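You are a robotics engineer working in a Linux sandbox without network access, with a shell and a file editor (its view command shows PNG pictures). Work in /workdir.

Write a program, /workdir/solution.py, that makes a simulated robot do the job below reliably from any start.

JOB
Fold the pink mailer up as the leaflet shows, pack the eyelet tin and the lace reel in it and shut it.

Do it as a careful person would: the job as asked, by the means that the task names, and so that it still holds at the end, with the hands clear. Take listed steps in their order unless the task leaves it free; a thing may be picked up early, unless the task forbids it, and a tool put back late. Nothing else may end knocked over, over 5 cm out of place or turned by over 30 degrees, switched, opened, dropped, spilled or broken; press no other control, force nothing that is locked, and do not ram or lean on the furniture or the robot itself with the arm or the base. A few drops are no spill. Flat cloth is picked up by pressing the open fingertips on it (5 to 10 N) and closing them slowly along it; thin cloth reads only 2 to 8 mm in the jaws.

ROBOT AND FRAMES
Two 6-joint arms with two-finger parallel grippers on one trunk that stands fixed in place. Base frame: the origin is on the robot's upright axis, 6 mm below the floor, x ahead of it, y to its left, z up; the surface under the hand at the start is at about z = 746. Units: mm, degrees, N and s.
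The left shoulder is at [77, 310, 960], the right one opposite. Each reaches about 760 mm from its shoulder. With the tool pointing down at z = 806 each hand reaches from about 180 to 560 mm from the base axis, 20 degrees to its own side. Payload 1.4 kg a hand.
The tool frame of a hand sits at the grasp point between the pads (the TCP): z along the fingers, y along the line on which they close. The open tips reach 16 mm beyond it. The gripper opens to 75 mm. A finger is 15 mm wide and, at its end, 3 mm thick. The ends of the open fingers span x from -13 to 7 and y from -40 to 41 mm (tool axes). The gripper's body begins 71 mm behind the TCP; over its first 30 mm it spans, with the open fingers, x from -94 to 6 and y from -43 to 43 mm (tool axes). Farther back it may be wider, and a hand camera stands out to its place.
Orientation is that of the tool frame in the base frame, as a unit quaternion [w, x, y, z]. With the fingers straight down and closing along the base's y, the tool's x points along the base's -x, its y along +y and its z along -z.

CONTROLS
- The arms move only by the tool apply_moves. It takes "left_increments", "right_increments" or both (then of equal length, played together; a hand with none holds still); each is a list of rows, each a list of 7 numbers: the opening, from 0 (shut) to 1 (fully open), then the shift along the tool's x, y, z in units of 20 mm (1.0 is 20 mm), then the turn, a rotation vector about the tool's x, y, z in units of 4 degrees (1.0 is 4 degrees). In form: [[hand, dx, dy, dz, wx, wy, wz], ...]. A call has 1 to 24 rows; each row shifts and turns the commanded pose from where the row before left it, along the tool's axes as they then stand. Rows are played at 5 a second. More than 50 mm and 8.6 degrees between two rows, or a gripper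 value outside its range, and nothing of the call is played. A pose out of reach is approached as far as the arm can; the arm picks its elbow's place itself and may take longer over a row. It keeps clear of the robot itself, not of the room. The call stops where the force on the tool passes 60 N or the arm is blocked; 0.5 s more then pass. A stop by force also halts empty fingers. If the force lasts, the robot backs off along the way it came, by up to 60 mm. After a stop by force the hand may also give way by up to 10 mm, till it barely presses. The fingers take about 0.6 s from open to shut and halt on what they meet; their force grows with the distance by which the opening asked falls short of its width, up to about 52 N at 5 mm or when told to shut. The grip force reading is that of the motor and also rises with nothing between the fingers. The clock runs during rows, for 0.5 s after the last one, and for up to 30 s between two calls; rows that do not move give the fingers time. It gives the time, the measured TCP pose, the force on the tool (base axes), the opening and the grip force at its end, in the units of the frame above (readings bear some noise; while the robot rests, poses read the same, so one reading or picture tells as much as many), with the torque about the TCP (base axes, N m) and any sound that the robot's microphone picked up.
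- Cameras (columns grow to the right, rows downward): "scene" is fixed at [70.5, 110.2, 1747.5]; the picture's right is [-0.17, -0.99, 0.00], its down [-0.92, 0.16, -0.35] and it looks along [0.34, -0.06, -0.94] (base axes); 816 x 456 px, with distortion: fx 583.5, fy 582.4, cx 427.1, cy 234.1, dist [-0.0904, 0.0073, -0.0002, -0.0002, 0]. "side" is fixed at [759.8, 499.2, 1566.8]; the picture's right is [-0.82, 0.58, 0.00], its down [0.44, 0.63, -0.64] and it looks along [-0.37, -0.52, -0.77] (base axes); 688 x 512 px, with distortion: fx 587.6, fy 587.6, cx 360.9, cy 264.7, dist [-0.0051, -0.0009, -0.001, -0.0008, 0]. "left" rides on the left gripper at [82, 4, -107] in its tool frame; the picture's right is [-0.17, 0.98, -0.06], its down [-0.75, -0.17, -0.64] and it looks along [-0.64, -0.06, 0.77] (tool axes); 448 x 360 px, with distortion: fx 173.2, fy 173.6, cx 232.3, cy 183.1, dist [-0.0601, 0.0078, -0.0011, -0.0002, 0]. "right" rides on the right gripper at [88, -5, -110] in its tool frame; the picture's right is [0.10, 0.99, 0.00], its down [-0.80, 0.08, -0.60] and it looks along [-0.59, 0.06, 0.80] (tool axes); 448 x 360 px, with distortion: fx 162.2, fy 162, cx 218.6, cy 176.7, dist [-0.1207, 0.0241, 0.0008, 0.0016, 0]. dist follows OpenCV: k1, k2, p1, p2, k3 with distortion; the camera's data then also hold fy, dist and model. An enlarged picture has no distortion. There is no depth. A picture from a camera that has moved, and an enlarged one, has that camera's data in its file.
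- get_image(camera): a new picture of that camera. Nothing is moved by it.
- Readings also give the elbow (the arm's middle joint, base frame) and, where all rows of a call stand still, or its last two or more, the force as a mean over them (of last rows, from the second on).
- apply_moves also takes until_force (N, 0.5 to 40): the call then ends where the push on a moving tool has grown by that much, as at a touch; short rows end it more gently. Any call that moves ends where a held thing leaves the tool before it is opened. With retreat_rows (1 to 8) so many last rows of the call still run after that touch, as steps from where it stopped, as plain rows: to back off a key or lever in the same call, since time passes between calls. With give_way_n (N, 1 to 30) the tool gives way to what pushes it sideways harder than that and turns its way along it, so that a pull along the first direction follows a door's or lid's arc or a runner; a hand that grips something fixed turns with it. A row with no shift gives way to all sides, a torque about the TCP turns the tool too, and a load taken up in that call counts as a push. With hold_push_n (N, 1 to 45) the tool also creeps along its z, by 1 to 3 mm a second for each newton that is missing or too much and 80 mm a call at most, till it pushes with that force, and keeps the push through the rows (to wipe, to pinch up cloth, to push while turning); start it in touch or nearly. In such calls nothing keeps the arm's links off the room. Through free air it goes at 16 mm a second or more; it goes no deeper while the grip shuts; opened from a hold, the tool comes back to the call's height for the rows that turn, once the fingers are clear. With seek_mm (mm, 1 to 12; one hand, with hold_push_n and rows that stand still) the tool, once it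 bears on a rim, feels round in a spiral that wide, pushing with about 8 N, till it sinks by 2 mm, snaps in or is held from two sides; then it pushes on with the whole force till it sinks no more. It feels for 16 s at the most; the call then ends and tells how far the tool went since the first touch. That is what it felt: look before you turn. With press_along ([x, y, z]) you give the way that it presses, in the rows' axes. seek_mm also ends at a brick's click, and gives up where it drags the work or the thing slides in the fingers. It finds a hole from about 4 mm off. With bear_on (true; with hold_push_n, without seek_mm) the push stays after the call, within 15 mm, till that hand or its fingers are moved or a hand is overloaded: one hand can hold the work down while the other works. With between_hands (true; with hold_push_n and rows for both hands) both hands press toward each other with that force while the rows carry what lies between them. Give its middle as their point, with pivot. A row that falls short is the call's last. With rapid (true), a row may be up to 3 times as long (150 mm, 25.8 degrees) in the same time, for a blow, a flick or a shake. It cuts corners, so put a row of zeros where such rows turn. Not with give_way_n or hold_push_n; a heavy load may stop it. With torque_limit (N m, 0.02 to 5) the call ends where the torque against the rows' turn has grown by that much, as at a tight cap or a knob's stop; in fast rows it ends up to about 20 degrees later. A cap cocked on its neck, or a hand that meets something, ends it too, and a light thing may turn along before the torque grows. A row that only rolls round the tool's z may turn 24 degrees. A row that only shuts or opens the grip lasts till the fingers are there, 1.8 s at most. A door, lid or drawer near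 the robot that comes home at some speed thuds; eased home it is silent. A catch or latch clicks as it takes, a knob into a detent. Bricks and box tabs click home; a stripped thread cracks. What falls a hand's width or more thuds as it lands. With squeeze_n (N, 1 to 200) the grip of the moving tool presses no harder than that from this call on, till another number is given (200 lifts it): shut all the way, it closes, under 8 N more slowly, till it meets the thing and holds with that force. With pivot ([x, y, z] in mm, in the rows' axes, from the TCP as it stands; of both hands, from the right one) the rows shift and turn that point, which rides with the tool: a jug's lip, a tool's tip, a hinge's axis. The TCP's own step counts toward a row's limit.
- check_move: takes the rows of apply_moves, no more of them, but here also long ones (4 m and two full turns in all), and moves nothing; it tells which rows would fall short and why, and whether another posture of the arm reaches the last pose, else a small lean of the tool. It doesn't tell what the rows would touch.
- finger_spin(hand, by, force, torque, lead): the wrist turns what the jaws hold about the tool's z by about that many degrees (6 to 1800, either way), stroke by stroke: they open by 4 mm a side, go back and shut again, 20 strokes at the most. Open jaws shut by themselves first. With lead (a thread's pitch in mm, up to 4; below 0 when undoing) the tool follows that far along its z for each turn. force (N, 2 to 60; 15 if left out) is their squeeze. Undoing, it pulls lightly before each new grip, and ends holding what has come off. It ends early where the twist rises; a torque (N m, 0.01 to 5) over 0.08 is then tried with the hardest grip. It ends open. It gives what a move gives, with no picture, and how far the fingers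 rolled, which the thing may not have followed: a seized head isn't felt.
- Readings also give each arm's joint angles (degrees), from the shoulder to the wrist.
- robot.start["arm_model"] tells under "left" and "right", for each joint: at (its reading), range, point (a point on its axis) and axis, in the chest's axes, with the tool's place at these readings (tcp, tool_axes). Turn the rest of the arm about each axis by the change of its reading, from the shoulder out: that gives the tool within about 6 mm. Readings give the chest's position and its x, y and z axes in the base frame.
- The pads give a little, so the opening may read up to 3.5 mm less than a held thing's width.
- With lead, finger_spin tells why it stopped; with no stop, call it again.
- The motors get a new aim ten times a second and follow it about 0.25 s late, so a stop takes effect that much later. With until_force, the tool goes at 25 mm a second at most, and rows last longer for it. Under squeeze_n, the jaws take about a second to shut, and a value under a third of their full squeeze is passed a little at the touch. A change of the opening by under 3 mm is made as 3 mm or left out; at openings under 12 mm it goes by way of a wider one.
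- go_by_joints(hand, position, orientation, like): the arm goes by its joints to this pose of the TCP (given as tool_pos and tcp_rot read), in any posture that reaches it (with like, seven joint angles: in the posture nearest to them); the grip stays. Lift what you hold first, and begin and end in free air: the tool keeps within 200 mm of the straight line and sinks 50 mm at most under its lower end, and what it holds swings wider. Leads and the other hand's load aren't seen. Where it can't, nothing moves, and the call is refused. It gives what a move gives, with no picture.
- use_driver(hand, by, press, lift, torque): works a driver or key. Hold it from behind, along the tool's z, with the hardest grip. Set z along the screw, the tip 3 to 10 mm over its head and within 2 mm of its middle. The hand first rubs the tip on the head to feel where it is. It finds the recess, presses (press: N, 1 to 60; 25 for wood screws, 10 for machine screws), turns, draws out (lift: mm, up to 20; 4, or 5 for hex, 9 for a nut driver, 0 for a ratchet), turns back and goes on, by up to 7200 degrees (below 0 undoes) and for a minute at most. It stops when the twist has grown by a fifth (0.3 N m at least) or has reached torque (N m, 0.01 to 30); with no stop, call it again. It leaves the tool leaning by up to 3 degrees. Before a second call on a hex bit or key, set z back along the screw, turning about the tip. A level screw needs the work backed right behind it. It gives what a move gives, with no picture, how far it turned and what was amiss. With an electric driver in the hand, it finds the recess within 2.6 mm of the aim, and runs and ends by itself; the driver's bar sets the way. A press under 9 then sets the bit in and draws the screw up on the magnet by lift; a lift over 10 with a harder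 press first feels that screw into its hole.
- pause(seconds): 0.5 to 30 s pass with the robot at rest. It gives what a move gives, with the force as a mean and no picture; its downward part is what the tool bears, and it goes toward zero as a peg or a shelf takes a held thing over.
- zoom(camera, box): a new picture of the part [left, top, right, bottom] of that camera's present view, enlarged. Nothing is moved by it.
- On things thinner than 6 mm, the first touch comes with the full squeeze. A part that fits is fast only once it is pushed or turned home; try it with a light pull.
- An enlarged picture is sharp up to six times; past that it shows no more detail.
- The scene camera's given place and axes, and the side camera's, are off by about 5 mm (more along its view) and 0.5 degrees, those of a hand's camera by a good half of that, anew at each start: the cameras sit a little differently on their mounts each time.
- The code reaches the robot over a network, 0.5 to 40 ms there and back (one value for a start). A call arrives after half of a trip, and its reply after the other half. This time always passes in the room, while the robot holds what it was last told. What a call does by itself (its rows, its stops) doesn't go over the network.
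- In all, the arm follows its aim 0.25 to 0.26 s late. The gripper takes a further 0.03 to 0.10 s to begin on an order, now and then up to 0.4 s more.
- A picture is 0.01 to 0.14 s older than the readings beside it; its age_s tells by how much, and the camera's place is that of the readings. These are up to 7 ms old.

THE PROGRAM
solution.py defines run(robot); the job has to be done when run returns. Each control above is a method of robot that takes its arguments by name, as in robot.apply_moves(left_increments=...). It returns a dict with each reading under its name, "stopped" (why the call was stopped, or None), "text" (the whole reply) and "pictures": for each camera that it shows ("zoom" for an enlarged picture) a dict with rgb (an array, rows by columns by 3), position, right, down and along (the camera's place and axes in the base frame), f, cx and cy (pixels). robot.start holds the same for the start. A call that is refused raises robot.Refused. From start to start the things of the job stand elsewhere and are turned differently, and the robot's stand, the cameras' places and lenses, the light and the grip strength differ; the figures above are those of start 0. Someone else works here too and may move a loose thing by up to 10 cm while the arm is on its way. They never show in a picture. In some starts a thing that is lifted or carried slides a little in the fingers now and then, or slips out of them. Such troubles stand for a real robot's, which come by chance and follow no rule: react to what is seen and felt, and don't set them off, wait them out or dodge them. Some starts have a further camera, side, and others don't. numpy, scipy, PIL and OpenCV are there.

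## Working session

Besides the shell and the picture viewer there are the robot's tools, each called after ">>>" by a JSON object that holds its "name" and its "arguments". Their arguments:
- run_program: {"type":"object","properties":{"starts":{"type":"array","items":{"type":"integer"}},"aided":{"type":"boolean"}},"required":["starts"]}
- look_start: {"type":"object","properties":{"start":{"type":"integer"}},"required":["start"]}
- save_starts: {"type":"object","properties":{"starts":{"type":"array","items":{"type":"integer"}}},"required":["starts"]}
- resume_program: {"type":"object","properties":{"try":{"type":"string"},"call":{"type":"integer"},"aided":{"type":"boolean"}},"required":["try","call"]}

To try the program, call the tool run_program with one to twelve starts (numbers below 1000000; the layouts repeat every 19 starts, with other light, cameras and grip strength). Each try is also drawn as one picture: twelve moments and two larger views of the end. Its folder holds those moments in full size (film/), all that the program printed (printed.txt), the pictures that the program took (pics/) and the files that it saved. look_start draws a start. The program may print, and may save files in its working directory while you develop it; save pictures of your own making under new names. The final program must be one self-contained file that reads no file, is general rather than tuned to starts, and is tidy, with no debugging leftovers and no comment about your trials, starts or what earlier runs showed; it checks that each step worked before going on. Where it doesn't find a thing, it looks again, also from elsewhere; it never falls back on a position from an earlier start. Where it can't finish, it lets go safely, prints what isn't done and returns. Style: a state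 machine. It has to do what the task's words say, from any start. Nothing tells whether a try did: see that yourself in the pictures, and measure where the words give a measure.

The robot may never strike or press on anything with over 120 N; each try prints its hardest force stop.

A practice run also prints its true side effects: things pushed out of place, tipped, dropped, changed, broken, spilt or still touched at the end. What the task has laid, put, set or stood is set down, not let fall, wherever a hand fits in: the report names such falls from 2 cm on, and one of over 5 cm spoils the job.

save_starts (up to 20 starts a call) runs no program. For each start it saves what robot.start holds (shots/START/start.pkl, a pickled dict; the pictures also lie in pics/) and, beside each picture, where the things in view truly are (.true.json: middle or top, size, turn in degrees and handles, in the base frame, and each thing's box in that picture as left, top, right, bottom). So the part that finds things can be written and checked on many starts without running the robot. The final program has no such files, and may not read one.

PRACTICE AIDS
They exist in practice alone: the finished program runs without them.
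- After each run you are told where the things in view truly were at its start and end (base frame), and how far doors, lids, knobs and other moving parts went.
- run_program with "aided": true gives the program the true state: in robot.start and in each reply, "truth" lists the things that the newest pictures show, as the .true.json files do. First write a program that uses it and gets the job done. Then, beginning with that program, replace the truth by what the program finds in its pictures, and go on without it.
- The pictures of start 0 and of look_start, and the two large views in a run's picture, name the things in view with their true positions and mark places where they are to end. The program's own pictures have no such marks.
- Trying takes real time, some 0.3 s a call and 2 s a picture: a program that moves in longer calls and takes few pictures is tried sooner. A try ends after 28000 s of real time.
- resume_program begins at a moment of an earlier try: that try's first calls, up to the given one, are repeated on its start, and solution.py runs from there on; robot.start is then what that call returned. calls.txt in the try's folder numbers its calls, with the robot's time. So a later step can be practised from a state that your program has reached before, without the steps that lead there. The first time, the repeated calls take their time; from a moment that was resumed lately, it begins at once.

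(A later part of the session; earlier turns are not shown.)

```bash
cd /workdir && ls && wc -l src/*.py && cat t.sh lk.sh lt.sh p.sh mk.sh
```

```text
b.sh
dbg
exp
lk.sh
lt.sh
mk.sh
ml.sh
o.sh
p.sh
pics
runs
s.sh
shots
solution.py
src
start0
t.sh
tools
v
x
   129 src/a_kin.py
    64 src/b_card.py
   142 src/c_see.py
   136 src/c_tfit.py
   114 src/c_utable.py
   236 src/d_arm.py
    77 src/e_cal.py
   161 src/g_job.py
   497 src/h_fold.py
   387 src/i_room.py
   148 src/j_lid.py
   168 src/z_run.py
  2259 total
# usage: t.sh try from to : trace between two marks
cd /workdir; sed -n "/^MARK $2 /,/^MARK $3 /p" runs/$1/log.txt | cut -c1-220 | sed -E 's/[lr][fb]e=(8[7-9]|9[0-2])\b ?//g; s/([lr]o|front|back)=(89|90|91)\b ?//g; s/[lr]t=(79|8[0-7])\b [lr]i=(9[3-9]|100)\b ?//g; s/ +/ /g; s/\.0\b//g; s/\. / /g'
# lk.sh try : lock trace
cd /workdir; cat runs/$1/log.txt | sed -E 's/\b(lw|rw|flap|lid|r[oti])=-?[0-9]\b ?//g; s/\b(rbe|rfe|lbe|lfe)=(8[7-9]|9[0-9]|10[0-3])\b ?//g; s/\blo=(89|90|91) ?//; s/ +/ /g; s/\.0\b//g; s/\. / /g; s/\.\]/]/g; s/\[ /[/g' | cut -c1-170
cd /workdir; sh t.sh $1 $2 9999 | sed -E 's/[lr]w=(9[3-9]) ?//g; s/[lr][ti]=[0-9]+ ?//g; s/l -9,7[0-9],61 off ([-0-9,]+) F [-0-9.,]+ w5[0-9] \| r/[\1] r/' | grep -v thing | cut -c1-170 | head -${3:-40}
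# usage: p.sh dir cols w pattern first count
cd /workdir; python3 tools/mont.py v/m.png $2 $3 $(ls runs/$1*/pics/*.png | grep -E "$4" | tail -n $5 | head -n ${6:-99})
# usage: mk.sh "<cfg dict>" [mark.pkl] [extra.py]
cd /workdir; python3 - "$1" "$2" > /tmp/res.py <<'PY'
import sys
print('\nCFG=dict(%s)'%sys.argv[1]); print('RESUME=',[open(f if 'pkl' in f else 'runs/%s_start%s/mark_%03d.pkl'%(*f.split(':')[:2],int(f.split(':')[2])),'rb').read() for f in sys.argv[2].split()])
PY
cat src/*.py /tmp/res.py dbg/dbg.py $3 > solution.py; [ "$N" = 0 ] || python3 tools/mock2.py 2>&1 | grep -v '\^\^' | tail -${N:-25}; date
```

```bash
cd /workdir && python3 tools/sum.py 091 | cut -c1-220
```

```text
## 091_start12 
0 find blank (350,-56,-44) reel 0.91 [307 -287] 2 tin 0.75 [600 67] 1 err [-0 -4]; 58 move eyelet tin aside | L h1 l30 w39 a0 to [620 160] 3 m=9 (350,-56,-44); 69 fold a first ear | ((R,(40,65),25,0),0) (351,-56,-44) lbe
## 091_start17 
0 find blank (391,84,-5) reel 0.92 [494 -199] 0 tin 0.82 [589 230] -6; 58 move lace reel aside | R h10 l30 w53 a0 to [500 -290] 9 (391,84,-5) reel 0.94 [500 -290] 1 err [1 -3]; 69 fold a first ear | ((L,(40,65),0,0),0) (
## 091_start2 
0 find blank (386,-140,-7) reel 0.94 [432 -339] 2 tin 0.87 [523 45] 59; 58 move lace reel aside | R h-8 l30 w47 a0 to [500 -340] 7 (386,-139,-7); 69 move eyelet tin aside | R h60 l30 w39 a0 to [610 -300] 1 (386,-139,-7);
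## 091_start4 
0 find blank (435,-17,9) reel 0.92 [616 -181] -1 tin 0.75 [683 291] 60; 58 move lace reel aside | R h9 l30 w50 a0 to [510 -280] 8 !! R fingers missed lace reel in pick_up (435,-17,9); 70 fold a first ear | ((L,(40,65),0,
## 091_start7 
0 find blank (281,-71,-38) rfe=-16 reel 0.95 [244 -330] 2 tin 0.80 [477 159] 124; 56 fold a first ear | ((R,(40,65),0,-10),0) m=7 (282,-71,-38) lbe=-2 rbe=104 | (320,-30,15) m=-2; 86 move eyelet tin aside | L h-56 l30 w4
```

```bash
cd /workdir && cat src/h_fold.py
```

```text
# ---------------------------------------------------------------- folding the tray

CORNER = vec(6.5, 0, 16)
PINCH = vec(0, 0, 8)
SETTING_TIME = 6


def press_down(arm, x, y, grip, rotation=None):
    """Queues holding the card on the table with both fingertips."""
    arm.to((x, y, 110), along(arm, 38) if rotation is None else rotation, CORNER, grip, pace=40)
    arm.to((x, y, 10))
    arm.to((x, y, CARD / 2), force=-EZ, pace=3)
    arm.to(force=-14 * EZ, rows=3)


def let_up(arm):
    arm.to(rows=3)
    arm.by(10 * EZ, pace=5)
    arm.by(100 * EZ)


def brace(holder, arm):
    """Queues for the holding hand the force that meets the other hand's push; half of it if it only presses on the card."""
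    push = (0.5 if holder.grip else 1) * arm.force @ holder.work[:3, :3]
    holder.to(force=(-push[0], -push[1], holder.force[2]), rows=len(arm.queue) - len(holder.queue))


def pinch(body, arm, place, squeeze=18):
    """Shuts the fingers on one layer of card."""
    arm.to(place, grip=0, rows=7)
    body.play(squeeze_n=squeeze)
    if not arm.holds(0.8, 4):
        body.pause(1)
    if not arm.holds(0.8, 5):
        raise Trouble(f'the {arm.hand} fingers missed the card')


class Hinge:
    """A flat panel that turns about a crease: a point of the crease, the way the panel runs and its length."""

    def __init__(self, point, way, length):
        self.point, self.way, self.length = vec(*point, 0), vec(*way, 0), length
        self.axis = np.cross(self.way, EZ)

    def turned(self, angle, out, up=0):
        return turn(angle * self.axis) @ (out * self.way + up * EZ)

    def place(self, angle, out, up=0):
        return self.point + self.turned(angle, out, up)

    def angle_of(self, place):
        return np.degrees(np.arctan2(place[2] + 1, (place - self.point) @ self.way))

    def pad(self, rotation, height=0):
        """The point on the shut fingers that faces the panel's edge, at a height over their tips."""
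        x, y, _ = -self.way @ rotation
        return 6.5 if max(x, -rotation[2, 0]) > 0.1 else 0.7, np.sign(y) * (3 + 0.135 * height), 16 - height


def lift_edge(job, arm, hinge, rotation, top, push):
    """Presses a fingertip against a flat panel's cut edge and lifts the panel by friction to an angle."""
    body, holder, length, way = job.body, job.other(arm), hinge.length, hinge.way
    arm.to(hinge.place(0, length + 8, 90), rotation, hinge.pad(rotation), 0, pace=40)
    arm.to(hinge.place(0, length + 8, 5))
    body.play()
    arm.to(hinge.place(0, length + 5, -2.5), force=-EZ, pace=2)
    arm.to(hinge.place(0, length + 4, -2.5), force=-6 * EZ)
    body.play()
    for out, inward, down in ((3, 0, 2.5), (-1, 2, 2.5), (-2, push, 3), (-2, push, 5), (-2, push, 3)):
        arm.to(hinge.place(0, length + out, -3), force=-inward * way - down * EZ, pace=2)
        brace(holder, arm)
    body.play()
    reached = aim = 0
    lift = 1.3
    for _ in range(8):
        for aim in np.linspace(aim, min(reached + 18, top + 3), 4)[1:]:
            arm.to(hinge.place(aim, length - 2, -1.5), turn(aim / 2 * hinge.axis) @ rotation,
                   force=hinge.turned(aim, -push, lift), pace=9, swing=5)
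        brace(holder, arm)
        body.play()
        reached = hinge.angle_of(arm.place())
        lift += 0.1 * (aim - reached)
        if reached > top - 3:
            break
    for out in (0, 3, 12):
        arm.to(hinge.place(min(reached, top + 5), length + out))
        brace(holder, arm)
    arm.by(hinge.turned(top, 8), rotation=rotation)


def push_over(body, arm, hinge, rotation, rest, leans, push, end=174):
    """Lays a panel that stands a little open over flat, and holds it there till its crease has set."""
    def leaning(angle):
        return turn(-np.interp(angle, (90, 150), leans) * hinge.axis) @ rotation

    length, way = hinge.length, hinge.way
    height = min(length * sin(rest) - 2, 12)
    edge = hinge.place(rest, length, -1.5)
    arm.to(edge + 12 * way + 10 * EZ, leaning(0), hinge.pad(rotation, height), 0)
    arm.to(edge + 10 * way)
    body.play()
    arm.to(edge + 3 * way, pace=3)
    arm.to(edge, force=-2 * way, pace=3)
    arm.to(force=-push * way)
    body.play()
    for angle in np.arange(rest + 5, 91, 7):
        inward = np.interp(angle, (50, 80), (push, 0))
        arm.to(hinge.place(angle, length - 1, -1.5), force=hinge.turned(angle, -inward, 1.5), pace=12)
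    for angle in (*range(100, end - 1, 9), end, end):
        arm.to(hinge.place(angle, length - height, -1.5), leaning(angle), hinge.pad(rotation),
               force=hinge.turned(angle, 0, angle / 30), pace=12)
    body.play()
    body.pause(SETTING_TIME)
    for angle in np.linspace(end - 14, 0.43 * end, 7):
        arm.to(hinge.place(angle, length - height, -1.5), leaning(angle), pace=15)
    arm.by(60 * EZ)


def fold_back_ear(job, arm, hold=(20, 40), heading=0, back=0):
    """The other hand, turned by a heading, holds the blank down at a place on its own side."""
    holder, s = job.other(arm), arm.sign
    press_down(holder, hold[0], -hold[1] * s, 45, turn(heading * EZ) @ along(holder, 38))
    holder.to(force=-17 * EZ)
    job.body.play()
    lift_edge(job, arm, Hinge((64, 75 * s), (0, s), 45), turn(20 * s * EZ) @ across(arm), 42, 7 + job.failures % 3)
    push_over(job.body, arm, Hinge((72, 75 * s), (0, s), 45), across(arm, back), 15, (12, 0), 4)
    job.stand_back(arm)
    job.body.play()
    let_up(holder)
    job.angles[arm.hand + ' back ear'] = 102


def on_back_ear(arm, angle):
    return vec(49, 75 * arm.sign, 0) + turn(-angle * EY) @ vec(39, 0, 29)


def take_back_ear(job, arm, back):
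    beside = on_back_ear(arm, job.angles['back']) - 4 * arm.sign * EY
    arm.to(beside + turn(-back * EY) @ vec(-15, 0, 70), across(arm, back), PINCH, 30, pace=40)
    arm.to(beside + turn(-back * EY) @ vec(0, 0, 30))
    arm.to(beside, pace=10)
    job.body.play()
    pinch(job.body, arm, on_back_ear(arm, job.angles['back']))


def swing_back_wall(job, arm, back, end):
    """Pinches the standing back ear and turns the back wall up by it. The hand keeps its hold."""
    start = job.angles['back']
    take_back_ear(job, arm, back)
    for angle in np.linspace(start, end, int((end - start) / 5) + 2):
        arm.to(on_back_ear(arm, angle), across(arm, back + angle - start), force=turn(-angle * EY) @ vec(-0.6, 0, 0.8))
    job.body.play()
    job.angles['back'] = end


def leave_pinch(arm, grip=24):
    """Queues opening the fingers, drawing them up along the card and going out to the hand's own side."""
    jaws = arm.goal[:3, 1] @ arm.work[:3, :3]
    arm.to(grip=grip, rows=3)
    arm.by(55 * unit(EZ - jaws[2] * jaws))
    arm.by((0, 30 * arm.sign, 15))


def bend_back_wall(job, arm):
    """One stroke that leaves the back wall standing more steeply."""
    start = job.angles['back']
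    back = max(start - 38, -8)
    swing_back_wall(job, arm, back, start + 50 - back)
    job.body.pause(SETTING_TIME)
    leave_pinch(arm)
    job.stand_back(arm)
    job.body.play()
    job.angles['back'] *= 0.48


def raise_back_wall(job):
    press_down(job.left, -25, 35, 36)
    job.body.play()
    bend_back_wall(job, job.right)
    let_up(job.left)


def tip_on_lid(job, arm):
    """Presses the back wall flat, so that the base rocks up off the table."""
    hinge, start = Hinge((49, 15 * arm.sign), (1, 0), 61), job.angles['back']
    arm.to(hinge.place(start, 50, 12) + 60 * EZ, along(arm, 38), CORNER + 16 * arm.sign * EY, 29, pace=40)
    arm.to(hinge.place(start, 50, 12))
    for angle in np.linspace(start, 0, 9):
        arm.to(hinge.place(angle, 50, CARD / 2), pace=6)
    arm.to(force=-10 * EZ, rows=2)


def raise_front_wall(job):
    """Takes the front wall in the air, and keeps it up while the base comes down again."""
    body, arm, holder = job.body, job.right, job.left

    def hold(base, wall, out=42):
        return vec(49 - 98 * cos(base) - out * cos(wall), 36 * arm.sign, 98 * sin(base) + out * sin(wall))

    tip_on_lid(job, holder)
    start, steep = job.angles['back'], 60
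    job.angles.update(base=start)
    body.play()
    rotation = along(arm, 35, 90 - steep)
    arm.to(hold(start, start) + 55 * vec(-cos(steep), 0, sin(steep)), rotation, PINCH, 60, pace=40)
    arm.to(hold(start, start), pace=15)
    body.play(squeeze_n=200)
    for angle in np.linspace(start, steep, 5):
        arm.to(hold(angle, angle), grip=np.interp(angle, (start, steep), (60, 20)))
    pinch(body, arm, None, 22)
    let_up(holder)
    job.stand_back(holder)
    body.play()
    for share in np.linspace(0, 1, 12):
        wall = steep + share * (95 - steep)
        arm.to(hold(steep * (1 - share), wall), along(arm, 35, 90 - wall), force=-3 * share * EZ)
    job.angles.update(base=0, back=start)
    body.play()
    arm.to(hold(0, 78), along(arm, 35, 12))
    leave_pinch(arm, 50)
    job.angles['front'] = 55


def hold_base(job, arm):
    press_down(arm, 28, 5 * arm.sign, 26, along(arm, 38, -11))
    arm.to(force=(-2, 0, -15))
    job.body.play()
    job.angles['base'] = 0


def set_base_down(job):
    """Rocks a mailer that has tipped on its lid back. If it tips again, its back wall is bent up further."""
    holder = min(job.left, job.right, key=lambda arm: job.angles[arm.hand + ' outer'] > 20)
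    hold_base(job, holder)
    if job.failures:
        bend_back_wall(job, job.other(holder))
    let_up(holder)


def fold_front_wall(job):
    arm, holder = job.right, job.left
    hold_base(job, holder)
    arm.to((-100, -30, 100), along(arm, 35), CORNER, 0, pace=40)
    push_over(job.body, arm, Hinge((-49, -30), (-1, 0), 61.5), along(arm, 35), job.angles['front'], (0, 30), 1.5, 153)
    job.stand_back(arm)
    job.body.play()
    let_up(holder)
    job.angles['front'] = 100


def hold_front_wall(job, arm):
    """Holds the mailer down by its front wall, and that upright."""
    hinge = Hinge((-49, 48 * arm.sign), (-1, 0), 61.5)
    above = hinge.place(job.angles['front'], 110)
    arm.to(above, along(arm, 36), TIP, 46, pace=40)
    arm.to(hinge.place(job.angles['front'], 45) - 8 * arm.sign * EY - 4 * EZ, pace=15)
    job.body.play()
    arm.to(hinge.place(91, 41) - 8 * arm.sign * EY, along(arm, 36, -1))
    pinch(job.body, arm, None)
    arm.to(force=-8 * EZ, rows=2)
    job.body.play()
    job.angles['front'] = 91


def lead(job, arm, moves, axes, force):
    """Pushes held card along a path. The aim stays just ahead of the finger, and the force follows its lag."""
    holder, last, aim, reached = job.other(arm), len(moves) - 1, 0, 0
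    places = np.array([move['place'] for move in moves])
    for _ in range(last):
        for aim in range(aim + 1, min(reached + 3, last) + 1) or [aim]:
            arm.to(**moves[aim], force=axes[aim] @ force)
        brace(holder, arm)
        job.body.play()
        lag = arm.lag() - holder.lag() * (1, 1, 0)
        reached = np.linalg.norm(places - (places[aim] - lag), axis=1).argmin()
        force = force + 0.07 * lag @ axes[aim]
        if aim == last and reached >= last - 1:
            return
        if np.linalg.norm(force) > 11:
            break
    raise Trouble(f'the card does not give way to the {arm.hand} finger')


def sweep_flat(job, arm, crease, way, side, radius, rotation, gap=0):
    """Sweeps a flap of an upright panel round with one finger, and pinches it flat on the panel till it has set."""
    body, holder, grip = job.body, job.other(arm), min(74, radius + 24)
    finger = (0, np.sign(rotation[:, 1] @ side) * (grip / 2 + 1.5), 16)

    def ahead(angle):
        return cos(angle) * side - sin(angle) * way

    def behind(angle):
        clear = 1.5 + 3 * abs(cos(angle)) + 9 * abs(sin(angle))
        return crease + radius * ahead(angle - 90) - clear * ahead(angle)

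    arm.to(behind(-22) + 75 * EZ, rotation, finger, grip, pace=40)
    arm.to(behind(-22), pace=15)
    body.play(squeeze_n=200)
    arm.to(behind(0), pace=6)
    angles = range(0, 161, 8)
    lead(job, arm, [dict(place=behind(angle)) for angle in angles],
         [np.column_stack([ahead(angle - 100), ahead(angle - 10)]) for angle in angles], vec(0, 2))
    flat = crease - (radius + 4) * way
    for width in range(int(grip) - 10, 14, -10):
        arm.to(flat + (min((behind(160) - crease) @ side, width - 3) - width / 2) * side, point=TIP, grip=width,
               force=-side)
    arm.to(flat + max(gap / 2 - 2, 1.5) * side, grip=gap, rows=6)
    brace(holder, arm)
    body.play(squeeze_n=22)
    body.pause(SETTING_TIME)
    arm.to(flat + 6 * way + 5 * side, grip=24, rows=2)
    arm.to(crease - 12 * way + 4 * side, grip=44, rows=3)
    arm.to(crease + 30 * way, pace=12)
    arm.by(75 * EZ)


def fold_front_ear(job, arm):
    holder, s = job.other(arm), arm.sign
    hold_front_wall(job, holder)
    sweep_flat(job, arm, vec(-49, 75 * s, 18), s * EY, EX, 33, along(arm, 35))
    job.stand_back(arm)
    job.body.play()
    leave_pinch(holder)
    job.angles[arm.hand + ' front ear'] = 102


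def inner_wall(arm, outer, top, inner):
    return panel_poses({arm.hand + ' outer': outer, arm.hand + ' top': top, arm.hand + ' inner': inner})[arm.hand + ' inner']


def follow(job, arm, holder):
    """Shifts the working hand's frame by as much as the holding hand has given way."""
    arm.work = job.mailer @ frame(origin=-holder.lag() * (1, 1, 0))


def lift_side_wall(job, arm):
    """Tilts the mailer to get a finger under its side wall, stands that up and creases its top."""
    body, holder, s = job.body, job.other(arm), arm.sign
    spot, finger = vec(-28, 161 * s, -CARD / 2), vec(6.5, -2 * s, 16)
    hold_front_wall(job, holder)
    held = inverse(job.mailer) @ holder.goal
    tilted = about(vec(0, -205 * s, 0), 10 * s * EX) @ held
    holder.to(apply(tilted, holder.point), tilted[:3, :3], swing=2)
    under = vec(spot[0], 178 * s, 32)
    arm.to(under + (0, 50 * s, 70), across(arm, 20, 45), finger, 0, pace=40)
    arm.to(under + (0, 45 * s, 8))
    body.play()
    arm.to(under, pace=10)
    body.play()
    holder.to(apply(held, holder.point), held[:3, :3], rows=8)
    holder.to(force=-8 * EZ, rows=2)
    arm.to(apply(inner_wall(arm, 55, 0, 0), spot), rows=8, force=(0, -0.7 * s, 0.5))
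    for outer in (67, 79, 90):
        arm.to(apply(inner_wall(arm, outer, 0, 0), spot), across(arm, 20, 45 - (outer - 55) / 2), force=-1.5 * s * EY)
    brace(holder, arm)
    body.play()
    for top in range(10, 101, 15):
        follow(job, arm, holder)
        pose = inner_wall(arm, 90, top, 10)
        arm.to(apply(pose, spot), force=4 * pose[:3, 2] - s * EY, rows=2)
        brace(holder, arm)
        if top % 30 == 10:
            body.play()
    body.pause(SETTING_TIME)
    for angle in (80, 65, 50, 40):
        arm.to(apply(inner_wall(arm, angle, angle, 0), spot), pace=15)
        brace(holder, arm)
    arm.by((0, 25 * s, 40))
    job.stand_back(arm)
    body.play()
    leave_pinch(holder)
    job.angles.update({arm.hand + ' outer': 50, arm.hand + ' top': 50, arm.hand + ' inner': 5})


def stand_outer_wall(job, arm, spot, back):
    """Queues standing the outer wall up: by the inner wall, or with the outer finger if that is bent far over."""
    s, finger = arm.sign, (6.5, -38 * arm.sign, 16)
    outer, top, inner = (job.angles[f'{arm.hand} {name}'] for name in ('outer', 'top', 'inner'))
    if top + inner < 75:
        first = apply(inner_wall(arm, outer - 10, top, inner), spot)
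        arm.to(first + 60 * EZ, across(arm, back, 20), finger, 74, pace=40)
        arm.to(first)
        for angle in np.linspace(outer, 90, 6):
            arm.to(apply(inner_wall(arm, angle, top + (angle - outer) / 3, inner), spot), force=(0, -s * angle / 60, -0.5))
    else:
        arm.to((spot[0], 125 * s, 150), across(arm, back, 34), finger, 74, pace=40)
        arm.to((spot[0], 125 * s, 82))
        arm.to((spot[0], 20 * s, 82), force=-2.5 * s * EY, pace=10)


def roll_side_wall(job, arm):
    """Rolls the inner wall over the ears with one finger, and pinches the two walls together."""
    body, s, back = job.body, arm.sign, 25
    spot = vec(-12, 192 * s, -CARD / 2)

    def roll(top, inner, lean, inward):
        pose = inner_wall(arm, 90, top, inner)
        tip = apply(pose, spot)
        grip = (82 - s * tip[1]) / cos(lean)
        arm.to(tip, across(arm, back, lean), (6.5, -s * grip / 2, 16), grip, (0, -inward * s, 2 * pose[2, 2]), 8, rows=2)

    stand_outer_wall(job, arm, spot, back)
    roll(75, 18, 20, 1.5)
    body.play(squeeze_n=16)
    for step in ((80, 22, 19, 1.5), (85, 28, 17, 1), (88, 40, 14, 1), (86, 55, 10, 0), (84, 70, 7, 0), (78, 84, 4, 0)):
        roll(*step)
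    body.play()
    low = 9 + np.clip(arm.lag()[2], -4, 2)
    for squeeze in (26, 36, 46):
        arm.to((spot[0], 70 * s, low), across(arm, back, 2), CORNER, 27, force=-EZ, rows=3)
        arm.to((spot[0], 72 * s, low), grip=0, rows=2)
        arm.to((spot[0], 74 * s, low + 5), across(arm, back, 6), force=EZ, rows=6)
        body.play(squeeze_n=squeeze)
        if arm.holds(6, 10.5):
            return
    raise Trouble(f'the {arm.hand} walls do not close')


def heard_click(job, arm):
    if 'click' in job.body.news:
        job.clicked.add(arm.hand)
    return arm.hand in job.clicked


def draw_tab_in(job, arm):
    """Slides the fingers down the pinched walls, ever more loosely, till the inner wall's tab clicks into its slot."""
    for squeeze, force in ((8, 16), (5, 20), (3, 20)):
        arm.to(rotation=across(arm, 25, 1), rows=2)
        arm.to(force=-force * EZ, rows=6)
        job.body.play(squeeze_n=squeeze)
        if heard_click(job, arm):
            break
    arm.to(arm.place(), rows=2)


def hold_back_wall(job, holder):
    swing_back_wall(job, holder, job.angles['back'] - 38, 89)
    job.glance('back', holder)
    if job.angles['back'] < 74:
        raise Trouble('the back wall has not come upright')


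def lock_side_wall(job, arm):
    """The other hand holds the back wall upright or, where a locked side wall already does that, the front wall."""
    holder, s = job.other(arm), arm.sign
    (hold_back_wall if job.angles[holder.hand + ' outer'] < 80 else hold_front_wall)(job, holder)
    job.clicked.discard(arm.hand)
    job.body.news = ''
    roll_side_wall(job, arm)
    draw_tab_in(job, arm)
    for grip, height in ((36, 12), (50, 25), (74, 50), (74, 85)):
        arm.to((-12, 85 * s, height), across(arm, 25, height / 5), (6.5, s * grip / 2, 16), grip, pace=10, rows=2)
    arm.by((0, 60 * s, 40))
    job.stand_back(arm)
    job.body.play()
    leave_pinch(holder)
    job.angles.update({arm.hand + ' outer': 90, arm.hand + ' top': 87, arm.hand + ' inner': 93})


def press_on_side_wall(job, arm, force):
    """Sets both fingertips on the top of a side wall and presses."""
    s, aim = arm.sign, 74
    for _ in range(5):
        arm.to((-9, aim * s, 70), rows=2)
        arm.to((-9, aim * s, 61), force=-EZ, pace=3)
        job.body.play()
        miss = arm.place()[1] * s - 75
        if abs(miss) < 1.6:
            break
        aim -= 0.7 * miss
    arm.to(force=(0, -s, -force), rows=int(force / 3))
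    job.body.play()
    if arm.place()[2] < 42:
        arm.to(arm.place() + (0, 15 * s, 10), rows=2)
        job.body.play()
        raise Trouble(f'the {arm.hand} fingers slipped off the side wall')


def press_tab_home(job, arm):
    """Seats a side wall's tab in its slot by pressing on the wall's top."""
    holder, beside = job.other(arm), ((-15, 155 * arm.sign, 95), along(arm, 20, 15))
    if held := job.angles[holder.hand + ' outer'] < 20:
        hold_back_wall(job, holder)
    job.body.news = ''
    arm.to(*beside, TIP, 24, pace=40)
    arm.to((-9, 80 * arm.sign, 80), along(arm, 3))
    press_on_side_wall(job, arm, 32 if job.failures else 24)
    heard_click(job, arm)
    arm.to(rows=3)
    arm.by(15 * EZ, pace=8)
    arm.to(*beside)
    job.stand_back(arm)
    job.body.play()
    if held:
        leave_pinch(holder)
```

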